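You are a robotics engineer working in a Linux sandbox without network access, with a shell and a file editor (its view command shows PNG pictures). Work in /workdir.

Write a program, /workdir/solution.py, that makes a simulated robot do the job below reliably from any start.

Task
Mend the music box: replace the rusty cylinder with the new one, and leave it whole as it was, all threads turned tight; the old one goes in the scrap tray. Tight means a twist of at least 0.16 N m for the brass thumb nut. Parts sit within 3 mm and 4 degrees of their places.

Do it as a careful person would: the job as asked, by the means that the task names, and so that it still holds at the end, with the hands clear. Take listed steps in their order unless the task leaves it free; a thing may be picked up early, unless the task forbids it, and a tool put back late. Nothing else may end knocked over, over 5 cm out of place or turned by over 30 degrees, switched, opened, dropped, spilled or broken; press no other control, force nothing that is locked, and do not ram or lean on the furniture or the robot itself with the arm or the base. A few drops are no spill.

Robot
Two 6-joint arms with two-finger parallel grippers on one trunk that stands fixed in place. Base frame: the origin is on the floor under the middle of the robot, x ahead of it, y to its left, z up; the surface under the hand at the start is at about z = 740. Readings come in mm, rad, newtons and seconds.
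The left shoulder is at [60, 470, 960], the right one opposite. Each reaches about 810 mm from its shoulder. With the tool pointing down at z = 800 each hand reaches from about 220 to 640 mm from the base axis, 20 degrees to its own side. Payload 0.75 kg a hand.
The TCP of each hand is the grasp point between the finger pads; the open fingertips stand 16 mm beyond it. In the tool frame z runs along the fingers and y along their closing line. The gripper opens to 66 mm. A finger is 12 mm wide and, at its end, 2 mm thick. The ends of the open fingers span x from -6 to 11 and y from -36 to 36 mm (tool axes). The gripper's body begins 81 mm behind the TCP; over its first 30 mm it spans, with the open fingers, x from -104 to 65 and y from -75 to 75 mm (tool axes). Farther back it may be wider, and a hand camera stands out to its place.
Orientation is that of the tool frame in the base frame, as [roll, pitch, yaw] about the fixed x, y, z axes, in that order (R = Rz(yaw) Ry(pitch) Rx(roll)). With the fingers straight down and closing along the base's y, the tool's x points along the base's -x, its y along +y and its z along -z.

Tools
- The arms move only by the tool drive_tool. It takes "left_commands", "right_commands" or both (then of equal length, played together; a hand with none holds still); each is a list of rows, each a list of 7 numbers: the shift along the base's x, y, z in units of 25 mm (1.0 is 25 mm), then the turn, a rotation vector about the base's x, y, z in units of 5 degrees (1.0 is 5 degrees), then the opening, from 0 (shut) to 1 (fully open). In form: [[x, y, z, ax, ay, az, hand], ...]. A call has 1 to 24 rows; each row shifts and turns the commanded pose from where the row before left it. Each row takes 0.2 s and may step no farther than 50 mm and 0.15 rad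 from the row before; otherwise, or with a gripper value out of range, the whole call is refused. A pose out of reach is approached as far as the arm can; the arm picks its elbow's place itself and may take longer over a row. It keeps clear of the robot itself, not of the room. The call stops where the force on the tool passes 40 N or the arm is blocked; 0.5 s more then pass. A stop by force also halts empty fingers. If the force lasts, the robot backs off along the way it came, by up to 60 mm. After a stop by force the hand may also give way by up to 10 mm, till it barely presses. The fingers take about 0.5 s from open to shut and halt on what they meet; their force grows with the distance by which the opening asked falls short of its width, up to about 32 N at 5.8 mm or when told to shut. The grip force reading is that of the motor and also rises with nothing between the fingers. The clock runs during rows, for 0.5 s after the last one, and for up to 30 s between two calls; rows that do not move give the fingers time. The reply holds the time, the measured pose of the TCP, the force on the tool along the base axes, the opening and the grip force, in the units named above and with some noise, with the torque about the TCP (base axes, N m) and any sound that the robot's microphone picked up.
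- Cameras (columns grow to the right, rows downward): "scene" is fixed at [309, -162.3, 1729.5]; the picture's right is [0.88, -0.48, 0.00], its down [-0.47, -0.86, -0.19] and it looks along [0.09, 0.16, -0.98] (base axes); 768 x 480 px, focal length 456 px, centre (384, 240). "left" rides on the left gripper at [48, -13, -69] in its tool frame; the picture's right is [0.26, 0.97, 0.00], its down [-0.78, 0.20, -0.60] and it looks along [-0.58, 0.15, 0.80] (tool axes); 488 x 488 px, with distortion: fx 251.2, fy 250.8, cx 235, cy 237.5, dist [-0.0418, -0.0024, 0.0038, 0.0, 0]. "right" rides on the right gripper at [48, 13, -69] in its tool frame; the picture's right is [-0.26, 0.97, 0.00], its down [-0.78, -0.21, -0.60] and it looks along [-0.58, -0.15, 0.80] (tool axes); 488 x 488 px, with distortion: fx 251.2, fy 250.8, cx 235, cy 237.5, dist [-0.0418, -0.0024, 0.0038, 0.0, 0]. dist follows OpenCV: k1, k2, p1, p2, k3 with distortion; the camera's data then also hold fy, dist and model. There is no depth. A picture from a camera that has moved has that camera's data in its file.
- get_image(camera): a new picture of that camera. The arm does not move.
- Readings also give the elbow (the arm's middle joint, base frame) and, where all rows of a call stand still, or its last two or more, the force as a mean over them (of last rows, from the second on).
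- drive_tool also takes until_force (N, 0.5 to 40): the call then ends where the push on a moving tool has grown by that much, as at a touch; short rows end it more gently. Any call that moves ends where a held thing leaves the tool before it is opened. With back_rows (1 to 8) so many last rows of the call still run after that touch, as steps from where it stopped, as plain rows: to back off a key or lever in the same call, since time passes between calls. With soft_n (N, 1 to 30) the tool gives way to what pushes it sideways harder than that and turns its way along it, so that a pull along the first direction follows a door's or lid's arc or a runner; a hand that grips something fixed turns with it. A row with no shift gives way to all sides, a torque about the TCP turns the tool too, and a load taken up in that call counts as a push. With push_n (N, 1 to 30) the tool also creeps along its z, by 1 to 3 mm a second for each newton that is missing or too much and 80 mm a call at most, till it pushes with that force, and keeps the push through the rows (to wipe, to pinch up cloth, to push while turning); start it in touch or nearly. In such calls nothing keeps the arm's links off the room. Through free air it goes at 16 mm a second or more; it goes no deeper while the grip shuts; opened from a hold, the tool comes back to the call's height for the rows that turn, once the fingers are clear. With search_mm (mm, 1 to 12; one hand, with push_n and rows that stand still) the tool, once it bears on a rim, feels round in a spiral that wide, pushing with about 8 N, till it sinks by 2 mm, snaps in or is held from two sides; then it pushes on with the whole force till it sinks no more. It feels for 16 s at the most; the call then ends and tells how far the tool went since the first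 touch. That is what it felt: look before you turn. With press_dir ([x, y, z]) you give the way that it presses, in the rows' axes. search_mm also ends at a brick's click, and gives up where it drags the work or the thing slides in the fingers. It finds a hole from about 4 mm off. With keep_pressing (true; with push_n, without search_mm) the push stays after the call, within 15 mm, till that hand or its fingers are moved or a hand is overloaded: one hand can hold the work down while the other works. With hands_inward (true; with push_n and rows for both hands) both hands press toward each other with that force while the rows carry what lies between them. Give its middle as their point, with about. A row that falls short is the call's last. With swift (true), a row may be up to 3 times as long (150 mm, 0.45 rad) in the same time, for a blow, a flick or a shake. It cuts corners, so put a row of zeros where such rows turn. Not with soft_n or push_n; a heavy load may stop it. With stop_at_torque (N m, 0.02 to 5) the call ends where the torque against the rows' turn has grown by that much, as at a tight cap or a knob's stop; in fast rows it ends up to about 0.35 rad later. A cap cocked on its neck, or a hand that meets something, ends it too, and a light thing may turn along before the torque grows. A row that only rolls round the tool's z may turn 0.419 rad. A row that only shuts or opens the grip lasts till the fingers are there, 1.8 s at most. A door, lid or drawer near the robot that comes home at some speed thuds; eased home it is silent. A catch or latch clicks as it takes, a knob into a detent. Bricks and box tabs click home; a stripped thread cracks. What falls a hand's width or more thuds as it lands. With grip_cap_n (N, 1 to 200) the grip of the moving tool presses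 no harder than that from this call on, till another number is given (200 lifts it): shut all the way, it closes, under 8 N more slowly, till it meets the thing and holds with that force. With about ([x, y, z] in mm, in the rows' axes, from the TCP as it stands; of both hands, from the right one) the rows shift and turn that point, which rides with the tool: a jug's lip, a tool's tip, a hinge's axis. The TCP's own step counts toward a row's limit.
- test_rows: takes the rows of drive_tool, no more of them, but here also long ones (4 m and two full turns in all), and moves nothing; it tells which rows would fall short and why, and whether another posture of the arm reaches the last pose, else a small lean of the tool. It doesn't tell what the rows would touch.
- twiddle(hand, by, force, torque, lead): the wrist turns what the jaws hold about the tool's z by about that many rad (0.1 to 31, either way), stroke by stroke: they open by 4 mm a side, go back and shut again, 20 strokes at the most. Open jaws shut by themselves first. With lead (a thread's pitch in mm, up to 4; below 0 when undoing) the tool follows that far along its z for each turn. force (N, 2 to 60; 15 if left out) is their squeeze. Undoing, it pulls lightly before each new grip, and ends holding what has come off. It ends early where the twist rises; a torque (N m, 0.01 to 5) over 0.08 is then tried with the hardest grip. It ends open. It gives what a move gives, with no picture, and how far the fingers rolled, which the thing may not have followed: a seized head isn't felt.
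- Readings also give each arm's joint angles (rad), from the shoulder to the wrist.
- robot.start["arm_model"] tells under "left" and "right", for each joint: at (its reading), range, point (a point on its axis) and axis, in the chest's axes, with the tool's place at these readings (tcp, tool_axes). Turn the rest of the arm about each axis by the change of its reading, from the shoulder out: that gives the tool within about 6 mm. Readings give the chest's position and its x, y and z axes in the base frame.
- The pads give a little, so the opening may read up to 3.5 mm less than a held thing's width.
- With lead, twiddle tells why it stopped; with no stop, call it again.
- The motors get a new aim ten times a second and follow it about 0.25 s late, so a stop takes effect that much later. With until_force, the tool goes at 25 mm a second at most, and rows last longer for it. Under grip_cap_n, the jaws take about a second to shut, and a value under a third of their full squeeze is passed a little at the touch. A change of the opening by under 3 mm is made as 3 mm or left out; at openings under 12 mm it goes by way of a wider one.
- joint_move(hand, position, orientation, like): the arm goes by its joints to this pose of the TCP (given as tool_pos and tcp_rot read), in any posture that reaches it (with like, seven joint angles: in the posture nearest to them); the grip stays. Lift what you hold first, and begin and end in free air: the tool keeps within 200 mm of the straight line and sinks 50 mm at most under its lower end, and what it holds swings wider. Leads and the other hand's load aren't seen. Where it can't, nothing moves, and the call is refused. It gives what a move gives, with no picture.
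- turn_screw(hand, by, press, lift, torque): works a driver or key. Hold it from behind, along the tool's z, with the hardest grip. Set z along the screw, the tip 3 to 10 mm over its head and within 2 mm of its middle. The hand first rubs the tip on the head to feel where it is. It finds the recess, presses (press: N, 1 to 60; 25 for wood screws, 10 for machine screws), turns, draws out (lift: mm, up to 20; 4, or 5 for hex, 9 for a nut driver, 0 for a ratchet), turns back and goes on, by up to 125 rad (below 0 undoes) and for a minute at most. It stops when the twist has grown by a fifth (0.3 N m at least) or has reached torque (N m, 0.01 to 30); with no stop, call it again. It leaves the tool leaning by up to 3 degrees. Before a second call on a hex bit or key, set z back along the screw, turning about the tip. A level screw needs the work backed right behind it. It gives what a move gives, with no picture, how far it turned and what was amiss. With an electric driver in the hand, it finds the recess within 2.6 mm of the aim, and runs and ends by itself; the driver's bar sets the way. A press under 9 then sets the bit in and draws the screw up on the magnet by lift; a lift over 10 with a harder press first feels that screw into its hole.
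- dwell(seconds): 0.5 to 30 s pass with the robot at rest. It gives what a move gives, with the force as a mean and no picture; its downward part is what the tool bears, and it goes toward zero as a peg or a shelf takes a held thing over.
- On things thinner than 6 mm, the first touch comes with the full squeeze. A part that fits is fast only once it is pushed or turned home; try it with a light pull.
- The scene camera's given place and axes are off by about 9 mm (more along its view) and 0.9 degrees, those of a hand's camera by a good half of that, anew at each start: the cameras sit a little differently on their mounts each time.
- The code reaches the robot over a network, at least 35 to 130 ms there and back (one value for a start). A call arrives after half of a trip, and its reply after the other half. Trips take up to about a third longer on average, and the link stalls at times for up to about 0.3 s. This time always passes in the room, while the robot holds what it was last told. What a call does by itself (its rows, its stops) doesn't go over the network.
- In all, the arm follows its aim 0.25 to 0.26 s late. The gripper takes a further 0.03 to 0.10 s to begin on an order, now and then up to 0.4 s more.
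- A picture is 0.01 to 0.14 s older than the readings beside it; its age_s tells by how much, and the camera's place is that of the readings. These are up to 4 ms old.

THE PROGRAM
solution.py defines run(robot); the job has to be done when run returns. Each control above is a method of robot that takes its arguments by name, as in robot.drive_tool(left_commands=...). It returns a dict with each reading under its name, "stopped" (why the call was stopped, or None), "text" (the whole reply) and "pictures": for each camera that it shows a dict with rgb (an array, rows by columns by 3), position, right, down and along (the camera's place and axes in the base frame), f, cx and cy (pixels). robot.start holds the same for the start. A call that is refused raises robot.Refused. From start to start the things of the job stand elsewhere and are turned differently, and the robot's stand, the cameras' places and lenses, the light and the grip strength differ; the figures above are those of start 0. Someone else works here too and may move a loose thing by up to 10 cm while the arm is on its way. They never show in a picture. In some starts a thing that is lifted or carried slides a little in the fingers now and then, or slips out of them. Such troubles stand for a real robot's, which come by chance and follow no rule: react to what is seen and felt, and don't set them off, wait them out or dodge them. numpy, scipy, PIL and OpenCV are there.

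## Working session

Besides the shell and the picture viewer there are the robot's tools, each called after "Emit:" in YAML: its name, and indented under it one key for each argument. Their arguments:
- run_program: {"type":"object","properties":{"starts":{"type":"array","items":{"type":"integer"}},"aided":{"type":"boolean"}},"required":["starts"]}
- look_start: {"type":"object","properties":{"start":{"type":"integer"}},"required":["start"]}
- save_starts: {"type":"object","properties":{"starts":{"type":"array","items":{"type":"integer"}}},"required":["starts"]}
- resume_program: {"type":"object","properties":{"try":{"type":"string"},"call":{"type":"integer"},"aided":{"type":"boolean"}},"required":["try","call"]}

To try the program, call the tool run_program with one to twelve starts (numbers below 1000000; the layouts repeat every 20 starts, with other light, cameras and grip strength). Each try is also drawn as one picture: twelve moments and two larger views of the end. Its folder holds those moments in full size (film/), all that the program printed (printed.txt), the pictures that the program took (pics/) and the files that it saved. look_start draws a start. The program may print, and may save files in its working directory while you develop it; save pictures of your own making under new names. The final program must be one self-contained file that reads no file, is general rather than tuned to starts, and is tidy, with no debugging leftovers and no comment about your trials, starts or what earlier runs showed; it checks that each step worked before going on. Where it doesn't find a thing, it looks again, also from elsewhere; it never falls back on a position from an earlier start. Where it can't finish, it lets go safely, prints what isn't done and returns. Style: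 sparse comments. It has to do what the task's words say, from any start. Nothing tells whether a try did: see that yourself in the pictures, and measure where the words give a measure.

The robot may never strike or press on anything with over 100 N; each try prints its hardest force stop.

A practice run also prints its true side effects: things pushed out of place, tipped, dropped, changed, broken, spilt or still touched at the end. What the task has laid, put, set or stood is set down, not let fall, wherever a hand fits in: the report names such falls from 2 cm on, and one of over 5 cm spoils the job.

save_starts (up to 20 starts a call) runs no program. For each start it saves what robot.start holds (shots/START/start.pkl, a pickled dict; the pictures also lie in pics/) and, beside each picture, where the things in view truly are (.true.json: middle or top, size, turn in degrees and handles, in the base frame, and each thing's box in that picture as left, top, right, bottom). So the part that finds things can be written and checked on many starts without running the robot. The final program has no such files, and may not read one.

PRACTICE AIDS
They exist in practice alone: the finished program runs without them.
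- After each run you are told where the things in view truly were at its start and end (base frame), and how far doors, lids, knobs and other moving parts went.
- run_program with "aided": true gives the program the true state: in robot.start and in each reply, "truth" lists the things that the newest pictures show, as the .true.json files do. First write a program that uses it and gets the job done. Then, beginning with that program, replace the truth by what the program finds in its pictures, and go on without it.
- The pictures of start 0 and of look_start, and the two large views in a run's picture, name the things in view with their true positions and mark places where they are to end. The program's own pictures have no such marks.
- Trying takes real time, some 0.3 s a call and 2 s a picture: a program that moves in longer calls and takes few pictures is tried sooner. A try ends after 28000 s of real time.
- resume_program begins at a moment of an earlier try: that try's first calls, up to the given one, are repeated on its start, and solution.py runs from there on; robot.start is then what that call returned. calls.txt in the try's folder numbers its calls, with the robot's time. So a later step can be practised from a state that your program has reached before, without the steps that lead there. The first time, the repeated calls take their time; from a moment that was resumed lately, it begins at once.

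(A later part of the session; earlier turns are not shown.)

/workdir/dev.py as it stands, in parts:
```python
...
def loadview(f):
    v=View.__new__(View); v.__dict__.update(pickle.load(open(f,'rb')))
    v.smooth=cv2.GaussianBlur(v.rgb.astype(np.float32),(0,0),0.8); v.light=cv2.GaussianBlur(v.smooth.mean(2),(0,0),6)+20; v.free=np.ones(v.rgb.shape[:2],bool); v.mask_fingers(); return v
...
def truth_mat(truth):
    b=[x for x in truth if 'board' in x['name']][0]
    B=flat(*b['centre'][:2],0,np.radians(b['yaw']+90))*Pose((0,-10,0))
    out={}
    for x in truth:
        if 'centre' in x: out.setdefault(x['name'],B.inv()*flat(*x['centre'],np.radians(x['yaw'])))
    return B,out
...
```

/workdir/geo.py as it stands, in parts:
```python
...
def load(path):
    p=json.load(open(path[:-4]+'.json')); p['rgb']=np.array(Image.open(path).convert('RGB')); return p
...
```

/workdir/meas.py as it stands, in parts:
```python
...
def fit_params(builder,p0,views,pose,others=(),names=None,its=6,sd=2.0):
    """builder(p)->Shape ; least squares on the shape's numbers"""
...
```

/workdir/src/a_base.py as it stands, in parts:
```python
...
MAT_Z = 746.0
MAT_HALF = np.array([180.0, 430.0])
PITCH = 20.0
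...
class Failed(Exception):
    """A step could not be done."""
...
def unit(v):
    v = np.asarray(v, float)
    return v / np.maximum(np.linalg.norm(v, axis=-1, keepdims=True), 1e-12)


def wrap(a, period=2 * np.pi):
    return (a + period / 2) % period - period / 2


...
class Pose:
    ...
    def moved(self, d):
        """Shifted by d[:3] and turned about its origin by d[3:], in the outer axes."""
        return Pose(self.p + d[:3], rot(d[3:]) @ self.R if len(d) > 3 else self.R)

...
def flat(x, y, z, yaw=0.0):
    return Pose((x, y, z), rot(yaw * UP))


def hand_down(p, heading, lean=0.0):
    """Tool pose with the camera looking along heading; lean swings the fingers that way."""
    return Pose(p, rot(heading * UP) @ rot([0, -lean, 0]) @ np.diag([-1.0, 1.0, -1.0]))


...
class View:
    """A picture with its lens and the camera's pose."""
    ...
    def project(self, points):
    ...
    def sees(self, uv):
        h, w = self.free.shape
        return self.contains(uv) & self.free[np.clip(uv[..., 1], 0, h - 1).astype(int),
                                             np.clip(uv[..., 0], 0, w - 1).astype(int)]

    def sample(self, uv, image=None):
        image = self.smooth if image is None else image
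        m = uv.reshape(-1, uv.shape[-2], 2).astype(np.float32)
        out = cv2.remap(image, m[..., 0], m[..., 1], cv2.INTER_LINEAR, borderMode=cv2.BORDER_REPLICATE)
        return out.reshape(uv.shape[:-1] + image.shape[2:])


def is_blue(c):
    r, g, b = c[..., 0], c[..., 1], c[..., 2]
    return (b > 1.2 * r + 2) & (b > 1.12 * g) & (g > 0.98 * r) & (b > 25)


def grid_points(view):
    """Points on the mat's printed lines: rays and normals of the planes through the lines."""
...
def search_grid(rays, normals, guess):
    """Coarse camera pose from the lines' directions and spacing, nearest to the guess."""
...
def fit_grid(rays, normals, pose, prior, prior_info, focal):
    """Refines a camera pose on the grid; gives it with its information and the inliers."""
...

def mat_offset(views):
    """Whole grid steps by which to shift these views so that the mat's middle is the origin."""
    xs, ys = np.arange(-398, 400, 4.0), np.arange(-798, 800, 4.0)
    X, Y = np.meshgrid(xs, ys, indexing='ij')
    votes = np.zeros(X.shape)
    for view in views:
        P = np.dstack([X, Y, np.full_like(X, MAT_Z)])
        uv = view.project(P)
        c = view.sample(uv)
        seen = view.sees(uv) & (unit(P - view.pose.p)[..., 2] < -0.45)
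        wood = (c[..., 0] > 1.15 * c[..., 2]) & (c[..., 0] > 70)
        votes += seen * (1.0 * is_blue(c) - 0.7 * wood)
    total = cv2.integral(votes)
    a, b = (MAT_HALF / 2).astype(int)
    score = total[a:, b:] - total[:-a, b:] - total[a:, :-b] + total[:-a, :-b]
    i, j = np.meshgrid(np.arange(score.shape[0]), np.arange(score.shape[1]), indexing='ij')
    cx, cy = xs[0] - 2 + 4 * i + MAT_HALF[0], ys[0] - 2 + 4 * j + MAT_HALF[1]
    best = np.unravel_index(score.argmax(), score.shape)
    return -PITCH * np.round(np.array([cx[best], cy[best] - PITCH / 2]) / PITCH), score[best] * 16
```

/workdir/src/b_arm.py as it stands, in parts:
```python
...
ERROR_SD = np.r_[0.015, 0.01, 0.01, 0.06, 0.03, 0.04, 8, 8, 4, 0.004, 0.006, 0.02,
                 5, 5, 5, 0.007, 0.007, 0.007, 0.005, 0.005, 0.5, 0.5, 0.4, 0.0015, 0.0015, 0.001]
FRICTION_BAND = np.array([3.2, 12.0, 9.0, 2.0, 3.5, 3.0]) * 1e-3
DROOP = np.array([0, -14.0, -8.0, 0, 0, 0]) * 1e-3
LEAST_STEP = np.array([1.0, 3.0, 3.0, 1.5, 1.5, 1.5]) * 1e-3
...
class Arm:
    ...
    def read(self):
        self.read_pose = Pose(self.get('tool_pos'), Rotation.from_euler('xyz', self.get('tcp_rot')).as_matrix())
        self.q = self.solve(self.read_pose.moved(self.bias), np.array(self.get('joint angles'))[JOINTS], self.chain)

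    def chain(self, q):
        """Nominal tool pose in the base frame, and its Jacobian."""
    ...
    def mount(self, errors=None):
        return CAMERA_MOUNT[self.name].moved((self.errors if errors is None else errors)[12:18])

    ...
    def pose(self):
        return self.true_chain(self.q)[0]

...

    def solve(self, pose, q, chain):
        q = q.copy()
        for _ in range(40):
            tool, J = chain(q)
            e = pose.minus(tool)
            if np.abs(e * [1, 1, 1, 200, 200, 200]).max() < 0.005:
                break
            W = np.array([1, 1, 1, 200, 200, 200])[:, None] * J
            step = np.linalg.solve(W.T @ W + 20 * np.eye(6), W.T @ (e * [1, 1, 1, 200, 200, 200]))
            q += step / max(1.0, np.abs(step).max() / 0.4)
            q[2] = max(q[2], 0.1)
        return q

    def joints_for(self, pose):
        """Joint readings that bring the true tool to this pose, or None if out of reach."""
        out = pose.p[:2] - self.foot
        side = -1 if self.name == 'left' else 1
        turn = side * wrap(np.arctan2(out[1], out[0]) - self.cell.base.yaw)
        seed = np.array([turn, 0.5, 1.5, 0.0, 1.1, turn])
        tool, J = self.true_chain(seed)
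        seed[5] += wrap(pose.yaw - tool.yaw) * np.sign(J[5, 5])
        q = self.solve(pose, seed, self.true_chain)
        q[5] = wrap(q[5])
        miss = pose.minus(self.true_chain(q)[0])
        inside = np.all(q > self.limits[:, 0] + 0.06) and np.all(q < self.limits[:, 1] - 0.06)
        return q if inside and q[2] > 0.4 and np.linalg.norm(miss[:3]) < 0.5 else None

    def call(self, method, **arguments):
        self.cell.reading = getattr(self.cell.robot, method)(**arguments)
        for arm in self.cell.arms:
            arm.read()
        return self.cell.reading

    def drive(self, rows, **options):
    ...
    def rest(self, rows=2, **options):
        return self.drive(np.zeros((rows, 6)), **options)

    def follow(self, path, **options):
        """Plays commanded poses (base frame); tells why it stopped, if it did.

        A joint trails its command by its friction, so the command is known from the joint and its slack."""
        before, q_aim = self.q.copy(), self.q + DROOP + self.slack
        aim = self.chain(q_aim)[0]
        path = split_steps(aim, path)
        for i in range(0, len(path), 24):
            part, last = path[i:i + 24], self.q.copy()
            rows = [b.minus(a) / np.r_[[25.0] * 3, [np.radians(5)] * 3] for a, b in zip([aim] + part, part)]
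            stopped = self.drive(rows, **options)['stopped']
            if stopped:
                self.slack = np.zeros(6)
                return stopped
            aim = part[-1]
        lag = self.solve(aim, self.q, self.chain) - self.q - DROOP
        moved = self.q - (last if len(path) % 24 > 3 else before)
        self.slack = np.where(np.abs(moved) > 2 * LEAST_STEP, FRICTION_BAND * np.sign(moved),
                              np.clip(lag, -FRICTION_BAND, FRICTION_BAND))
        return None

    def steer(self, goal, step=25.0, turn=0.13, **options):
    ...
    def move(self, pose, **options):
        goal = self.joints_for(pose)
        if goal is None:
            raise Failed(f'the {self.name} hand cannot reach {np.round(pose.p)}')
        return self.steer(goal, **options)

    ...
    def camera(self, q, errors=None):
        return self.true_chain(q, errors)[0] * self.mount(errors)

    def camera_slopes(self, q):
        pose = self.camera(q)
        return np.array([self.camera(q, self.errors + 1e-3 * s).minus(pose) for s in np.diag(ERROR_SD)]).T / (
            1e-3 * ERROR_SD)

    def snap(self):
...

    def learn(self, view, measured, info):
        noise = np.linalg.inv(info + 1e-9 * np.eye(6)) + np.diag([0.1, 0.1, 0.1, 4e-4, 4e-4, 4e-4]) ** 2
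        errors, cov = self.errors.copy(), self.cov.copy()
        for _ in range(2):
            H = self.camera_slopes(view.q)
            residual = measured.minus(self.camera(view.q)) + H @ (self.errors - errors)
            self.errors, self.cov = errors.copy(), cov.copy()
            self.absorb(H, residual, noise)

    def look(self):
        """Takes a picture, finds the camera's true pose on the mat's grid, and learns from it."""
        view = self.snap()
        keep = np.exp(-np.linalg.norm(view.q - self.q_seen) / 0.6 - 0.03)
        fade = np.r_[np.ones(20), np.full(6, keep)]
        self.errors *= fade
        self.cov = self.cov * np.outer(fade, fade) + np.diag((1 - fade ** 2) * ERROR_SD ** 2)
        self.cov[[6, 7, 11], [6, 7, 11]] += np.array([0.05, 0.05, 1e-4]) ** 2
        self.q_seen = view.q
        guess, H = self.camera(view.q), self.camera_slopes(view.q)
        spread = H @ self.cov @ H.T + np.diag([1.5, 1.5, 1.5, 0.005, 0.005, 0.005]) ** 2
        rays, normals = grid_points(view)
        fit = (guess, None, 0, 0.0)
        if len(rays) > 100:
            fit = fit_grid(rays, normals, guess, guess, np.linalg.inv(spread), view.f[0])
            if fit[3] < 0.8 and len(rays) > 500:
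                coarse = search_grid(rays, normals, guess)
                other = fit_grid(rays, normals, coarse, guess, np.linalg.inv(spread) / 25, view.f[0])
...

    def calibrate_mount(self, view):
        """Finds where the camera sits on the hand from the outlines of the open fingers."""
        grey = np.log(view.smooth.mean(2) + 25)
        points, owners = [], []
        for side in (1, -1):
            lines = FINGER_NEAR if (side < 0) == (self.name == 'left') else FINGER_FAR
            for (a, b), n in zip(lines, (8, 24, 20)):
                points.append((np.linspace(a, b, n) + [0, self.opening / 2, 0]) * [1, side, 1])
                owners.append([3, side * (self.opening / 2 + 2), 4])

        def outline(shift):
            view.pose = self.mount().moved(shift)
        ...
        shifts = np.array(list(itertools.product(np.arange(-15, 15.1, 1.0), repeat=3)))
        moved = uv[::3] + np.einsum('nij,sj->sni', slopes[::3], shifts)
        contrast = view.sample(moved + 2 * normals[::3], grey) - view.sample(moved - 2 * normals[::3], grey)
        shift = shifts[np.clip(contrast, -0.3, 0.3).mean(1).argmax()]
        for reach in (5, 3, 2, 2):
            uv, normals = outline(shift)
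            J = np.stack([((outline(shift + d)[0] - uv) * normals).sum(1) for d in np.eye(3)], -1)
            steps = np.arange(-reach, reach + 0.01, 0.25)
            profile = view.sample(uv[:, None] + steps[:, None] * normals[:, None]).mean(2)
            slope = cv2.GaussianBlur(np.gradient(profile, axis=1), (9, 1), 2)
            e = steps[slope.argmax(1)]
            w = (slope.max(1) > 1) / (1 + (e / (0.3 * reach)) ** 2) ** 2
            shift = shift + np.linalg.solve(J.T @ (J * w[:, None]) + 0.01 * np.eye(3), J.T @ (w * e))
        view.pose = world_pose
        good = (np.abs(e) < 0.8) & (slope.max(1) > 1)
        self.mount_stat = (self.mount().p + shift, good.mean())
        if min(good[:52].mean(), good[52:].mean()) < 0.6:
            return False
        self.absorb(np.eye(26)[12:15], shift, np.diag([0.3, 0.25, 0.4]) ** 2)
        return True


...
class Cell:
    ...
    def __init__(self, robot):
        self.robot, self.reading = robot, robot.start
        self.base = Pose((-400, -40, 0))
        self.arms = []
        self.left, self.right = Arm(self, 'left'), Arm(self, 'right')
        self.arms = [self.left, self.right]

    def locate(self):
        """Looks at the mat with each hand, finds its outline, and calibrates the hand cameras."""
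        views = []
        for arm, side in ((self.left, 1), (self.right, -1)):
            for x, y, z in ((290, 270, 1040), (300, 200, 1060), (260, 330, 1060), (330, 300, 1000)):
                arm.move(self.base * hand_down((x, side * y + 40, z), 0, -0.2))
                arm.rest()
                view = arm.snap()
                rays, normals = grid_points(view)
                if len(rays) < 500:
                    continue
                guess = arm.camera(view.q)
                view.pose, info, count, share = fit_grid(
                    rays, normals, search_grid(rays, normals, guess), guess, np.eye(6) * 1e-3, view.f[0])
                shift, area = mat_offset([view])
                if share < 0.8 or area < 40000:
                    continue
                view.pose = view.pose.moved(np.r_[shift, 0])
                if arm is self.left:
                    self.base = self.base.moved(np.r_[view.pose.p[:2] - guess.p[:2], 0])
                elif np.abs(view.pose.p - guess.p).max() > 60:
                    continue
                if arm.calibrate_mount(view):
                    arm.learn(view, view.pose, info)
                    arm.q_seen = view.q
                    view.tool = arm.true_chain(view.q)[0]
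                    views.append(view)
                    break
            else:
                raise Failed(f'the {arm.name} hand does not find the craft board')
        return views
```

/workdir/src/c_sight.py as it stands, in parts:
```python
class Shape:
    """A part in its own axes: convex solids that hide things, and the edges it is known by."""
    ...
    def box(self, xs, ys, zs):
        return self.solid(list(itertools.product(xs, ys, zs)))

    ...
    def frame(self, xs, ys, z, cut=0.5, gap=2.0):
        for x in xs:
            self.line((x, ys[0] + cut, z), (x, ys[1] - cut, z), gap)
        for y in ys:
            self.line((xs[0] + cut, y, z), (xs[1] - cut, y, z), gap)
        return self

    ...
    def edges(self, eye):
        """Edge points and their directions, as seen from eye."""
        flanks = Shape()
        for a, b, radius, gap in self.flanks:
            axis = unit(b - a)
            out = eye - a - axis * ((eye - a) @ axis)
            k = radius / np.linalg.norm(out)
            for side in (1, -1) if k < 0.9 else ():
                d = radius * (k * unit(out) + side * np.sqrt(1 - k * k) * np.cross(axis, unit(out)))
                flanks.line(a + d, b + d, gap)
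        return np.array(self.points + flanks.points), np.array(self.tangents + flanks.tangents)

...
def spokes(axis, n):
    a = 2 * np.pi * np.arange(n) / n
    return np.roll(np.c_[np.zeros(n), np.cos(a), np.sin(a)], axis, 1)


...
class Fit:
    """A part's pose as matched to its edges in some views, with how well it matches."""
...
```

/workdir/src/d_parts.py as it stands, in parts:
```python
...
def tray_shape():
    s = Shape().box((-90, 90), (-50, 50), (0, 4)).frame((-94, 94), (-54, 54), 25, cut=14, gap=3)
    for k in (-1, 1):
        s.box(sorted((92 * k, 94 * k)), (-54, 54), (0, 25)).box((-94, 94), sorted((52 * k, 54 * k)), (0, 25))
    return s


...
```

View /workdir/v/o1.png

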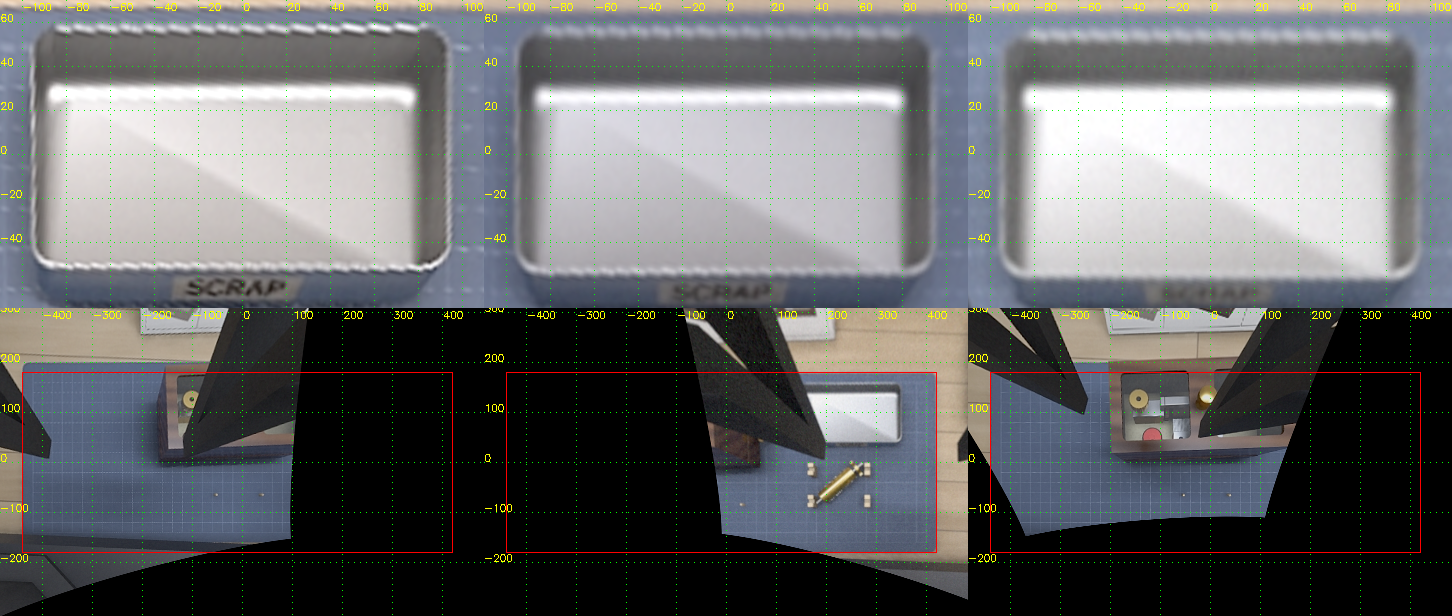

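```bash
cd /workdir; python3 - <<'E'
p='src/a_base.py'; s=open(p).read()
i=s.index('def mat_offset')
s=s[:i]+'''def mat_offset(view):
    """Whole grid steps by which to shift a view so that the board's border fits, and how much of it shows."""
    steps = PITCH * np.array(list(itertools.product(range(-10, 11), range(-18, 19), [0])))
    counts = np.zeros((2, len(steps)))
    for axis, side in itertools.product((0, 1), (-1, 1)):
        out, half = side * np.eye(3)[axis], MAT_HALF[1 - axis]
        border = (MAT_CENTRE + out * MAT_HALF[axis]
                  + np.arange(15 - half, half - 10, 10)[:, None] * np.eye(3)[1 - axis]) - steps[:, None]
        uv = [view.project(border + gap * out) for gap in (-6, 7)]
        inner, outer = [view.sample(a) + 1 for a in uv]
        redder = outer[..., 0] / outer[..., 2] > np.maximum(1.6 * inner[..., 0] / inner[..., 2], 1.05)
        steep = unit(border - view.pose.p)[..., 2] < -0.45
        counts[axis] += (view.sees(uv[0]) & view.sees(uv[1]) & steep & is_blue(inner) & redder).sum(1)
    best = np.sqrt(counts).sum(0).argmax()
    return steps[best], 10 * counts[:, best].min()
'''
s=s.replace("MAT_HALF = np.array([180.0, 430.0])","MAT_CENTRE = np.array([0.0, 10.0, MAT_Z])\nMAT_HALF = np.array([180.0, 430.0])")
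open(p,'w').write(s)
p='src/c_sight.py'; s=open(p).read()
s=s.replace("k = radius / np.linalg.norm(out)","k = radius / max(np.linalg.norm(out), 1e-6)")
open(p,'w').write(s)
E
cat > t3.py <<'E'
from meas import *
for d in sorted(glob.glob('runs/012_*'))[1:]:
    V=[loadview(f) for f in sorted(glob.glob(d+'/views/*.pkl'))]
    print(d[-3:],[(tuple(int(a) for a in mat_offset(v)[0][:2]),int(mat_offset(v)[1])) for v in V])
def tray(p):
    a,b,h,c,e,g=p
    s = Shape().frame((-a, a), (-b, b), h, cut=14, gap=3).frame((-c,c),(-e,e),g,cut=8,gap=3)
    for k in (-1, 1):
        s.box(sorted((92 * k, 93 * k)), (-53, 53), (0, 24)).box((-93, 93), sorted((52 * k, 53 * k)), (0, 24))
    return s
VS=[];PS={}
for s in (106,107,109,108):
    d=f'runs/012_start{s}'
    V=[loadview(f) for f in sorted(glob.glob(d+'/views/*.pkl'))]
    T,base,fl,fr=pickle.load(open(d+'/truth.pkl','rb')); B,t=truth_mat(T)
    P=flat(*t['scrap tray'].p[:2],746,t['scrap tray'].yaw); vs=[V[1],V[3]]
    p=[94,54,25,85,45,4]
    for k in range(2):
        P=Fit(vs,tray(p),P,(2,2,0,0,0,.02)).pose
        p=fit_params(tray,p,vs,P,names='a b h c e g',its=3)
E
python3 t3.py
```

```text
101 [((0, 0), 140), ((0, 0), 340), ((0, 0), 210), ((0, 0), 340)]
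102 [((0, 0), 250), ((0, 0), 300), ((0, 0), 190), ((0, 0), 270)]
103 [((0, 0), 220), ((0, 0), 240), ((0, 0), 180), ((0, 0), 340)]
104 [((0, 0), 150), ((0, 0), 340), ((0, 0), 60), ((0, 0), 340)]
105 [((-20, 0), 180), ((0, 0), 340), ((-20, 0), 50), ((0, 0), 340)]
106 [((0, 0), 340), ((0, 0), 120), ((0, 0), 190), ((0, 0), 160)]
107 [((0, 0), 340), ((0, 0), 190), ((0, 0), 200), ((0, 0), 180)]
108 [((0, 0), 340), ((0, 0), 200), ((0, 0), 230), ((0, 0), 210)]
109 [((0, 0), 340), ((0, 0), 200), ((0, 0), 230), ((0, 0), 200)]
share 0.7572940809468974
a=94.48(0.19) b=53.87(0.15) h=24.98(0.18) c=87.70(0.26) e=46.37(0.67) g=11.03(0.68)
share 0.7821422436843966
a=94.53(0.19) b=53.85(0.15) h=24.93(0.18) c=87.99(0.25) e=47.17(0.66) g=10.25(0.67)
share 0.5793046851116954
a=94.54(0.20) b=53.88(0.15) h=24.95(0.18) c=87.72(0.26) e=52.35(0.17) g=-2.76(0.23)
share 0.5910437168522363
a=94.53(0.19) b=53.85(0.15) h=25.04(0.18) c=88.17(0.26) e=52.34(0.17) g=-2.71(0.23)
share 0.5098772374852281
a=94.59(0.19) b=53.79(0.14) h=24.99(0.19) c=86.45(0.37) e=44.61(1.34) g=4.42(1.38)
share 0.4309169261955164
a=94.60(0.19) b=53.77(0.14) h=25.02(0.19) c=87.13(0.30) e=37.67(0.53) g=11.94(0.59)
share 0.5179428337827343
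a=93.17(0.20) b=53.87(0.15) h=24.89(0.19) c=91.93(0.21) e=57.32(0.22) g=-5.86(0.28)
share 0.726495737552403
a=92.79(0.19) b=53.82(0.15) h=25.21(0.19) c=91.23(0.20) e=52.36(0.18) g=-2.68(0.25)
```

```bash
cd /workdir; python3 - <<'E'
p='src/b_arm.py'; s=open(p).read()
i=s.index('    def locate(self):')
s=s[:i]+'''    def locate(self):
        """Looks at the board with each hand to place the robot on it, and calibrates the hand cameras."""
        views = []
        for arm, side in ((self.left, 1), (self.right, -1)):
            brightest, placed = View(self.robot.start['pictures'][arm.name]).smooth, []
            for n, (x, y, z) in enumerate(((280, 340, 1030), (300, 230, 1040), (260, 400, 1060), (330, 170, 1000),
                                           (330, 300, 980))):
                arm.move(self.base * hand_down((x, side * y + 40, z), 0, -0.2))
                arm.rest()
                view = arm.snap()
                brightest = np.maximum(brightest, view.smooth)
                placed += [view] if self.place(arm, view) else []
                if n and placed and arm.calibrate_mount(view, brightest, 0.8 if n < 2 else 0.66):
                    break
            else:
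                raise Failed(f'the {arm.name} hand does not find the craft board')
            if arm is self.left:
                self.base = self.base.moved(np.r_[(placed[0].pose.p - arm.camera(placed[0].q).p)[:2], 0])
            for view in placed:
                arm.learn(view, view.pose, view.info)
                view.tool = view.pose * arm.mount().inv()
            views += placed
        return views

    def place(self, arm, view):
        """Finds a camera's pose from the board's grid and border alone."""
        rays, normals = grid_points(view)
        if len(rays) < 500:
            return False
        guess = arm.camera(view.q)
        view.pose, view.info, _, share = fit_grid(
            rays, normals, search_grid(rays, normals, guess), guess, np.eye(6) * 1e-3, view.f[0])
        shift, border = mat_offset(view)
        view.pose = view.pose.moved(shift)
        return share > 0.8 and border > 50 and (arm is self.left or np.abs(view.pose.p - guess.p).max() < 70)
'''
s=s.replace('''    def calibrate_mount(self, view):
        """Finds where the camera sits on the hand from the outlines of the open fingers."""
        grey = np.log(view.smooth.mean(2) + 25)
''','''    def calibrate_mount(self, view, image, least):
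        """Finds where the camera sits on the hand from the outlines of the open fingers."""
        grey = np.log(image.mean(2) + 25)
''')
s=s.replace("steps[:, None] * normals[:, None]).mean(2)","steps[:, None] * normals[:, None], image).mean(2)")
s=s.replace("        if min(good[:52].mean(), good[52:].mean()) < 0.6:","        if good.mean() < least or min(good[:52].mean(), good[52:].mean()) < 0.4:")
s=s.replace('''    def learn(self, view, measured, info):
''','''    def forget(self, q):
        """Lets the part of the errors that depends on the posture fade, as the arm has moved."""
        keep = np.exp(-np.linalg.norm(q - self.q_seen) / 0.6 - 0.03)
        fade = np.r_[np.ones(20), np.full(6, keep)]
        self.errors *= fade
        self.cov = self.cov * np.outer(fade, fade) + np.diag((1 - fade ** 2) * ERROR_SD ** 2)
        self.cov[[6, 7, 11], [6, 7, 11]] += np.array([0.05, 0.05, 1e-4]) ** 2
        self.q_seen = q

    def learn(self, view, measured, info):
''')
a=s.index("        keep = np.exp(-np.linalg.norm(view.q - self.q_seen)"); b=s.index("        guess, H = self.camera(view.q), self.camera_slopes(view.q)")
s=s[:a]+"        self.forget(view.q)\n"+s[b:]
s=s.replace('''            for view in placed:
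                arm.learn''','''            for view in placed:
                arm.forget(view.q)
                arm.learn''')
s=s.replace('''    def solve(self, pose, q, chain):''','''    def stretch(self, pose):
        """How far the wrist is from the shoulder with the tool at this pose."""
        return np.linalg.norm(pose((0, 0, -200)) - self.cell.base(self.points[1] + self.errors[6:9]))

    def bearing(self, point):
        return np.arctan2(*(point[:2] - self.foot)[::-1])

    def solve(self, pose, q, chain):''')
s=s.replace('''        out = pose.p[:2] - self.foot
        side = -1 if self.name == 'left' else 1
        turn = side * wrap(np.arctan2(out[1], out[0]) - self.cell.base.yaw)
''','''        if self.stretch(pose) > 600:
            return None
        turn = (-1 if self.name == 'left' else 1) * wrap(self.bearing(pose.p) - self.cell.base.yaw)
''')
s=s.replace('''        self.cell.reading = getattr(self.cell.robot, method)(**arguments)
        for arm in self.cell.arms:
            arm.read()
        return self.cell.reading
''','''        self.cell.reading = getattr(self.cell.robot, method)(**arguments)
        self.read()
        return self.cell.reading
''')
s=s.replace('''        self.arms = []
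        self.left, self.right = Arm(self, 'left'), Arm(self, 'right')
        self.arms = [self.left, self.right]
''','''        self.arms = self.left, self.right = Arm(self, 'left'), Arm(self, 'right')
''')
s=s.replace('''    def follow(self, path, **options):''','''    def follow(self, path, loaded=False, **options):''')
s=s.replace('''        self.slack = np.where(np.abs(moved) > 2 * LEAST_STEP, FRICTION_BAND * np.sign(moved),
                              np.clip(lag, -FRICTION_BAND, FRICTION_BAND))
        return None
''','''        self.slack = lag if loaded else np.where(np.abs(moved) > 2 * LEAST_STEP, FRICTION_BAND * np.sign(moved),
                                                 np.clip(lag, -FRICTION_BAND, FRICTION_BAND))
        return None

    def relax(self):
        """Takes the command back to where the tool is, so that it presses on nothing."""
        self.follow([self.chain(self.q + DROOP)[0]], loaded=True)
''')
open(p,'w').write(s)

p='src/d_parts.py'; s=open(p).read()
s=s.replace('''frame((-94, 94), (-54, 54), 25, cut=14, gap=3)
''','''frame((-94.5, 94.5), (-53.9, 53.9), 25, cut=14, gap=4)
    for out in spokes(2, 24):
        s.points.append(np.sign(out) * (80.5, 39.9, 0) + 14 * out + 25 * UP)
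        s.tangents.append(np.cross(UP, out))
''')
open(p,'w').write(s)
E
grep -n "spokes(2, 24)" -A3 src/d_parts.py; python3 -c "
from dev import *
print(spokes(2,4), spokes(0,4))"
```

```text
47:    for out in spokes(2, 24):
48-        s.points.append(np.sign(out) * (80.5, 39.9, 0) + 14 * out + 25 * UP)
49-        s.tangents.append(np.cross(UP, out))
50-    for k in (-1, 1):
[[ 1.  0.  0.]
 [ 0.  1.  0.]
 [-1.  0.  0.]
 [-0. -1.  0.]] [[ 0.  1.  0.]
 [ 0.  0.  1.]
 [ 0. -1.  0.]
 [ 0. -0. -1.]]
```

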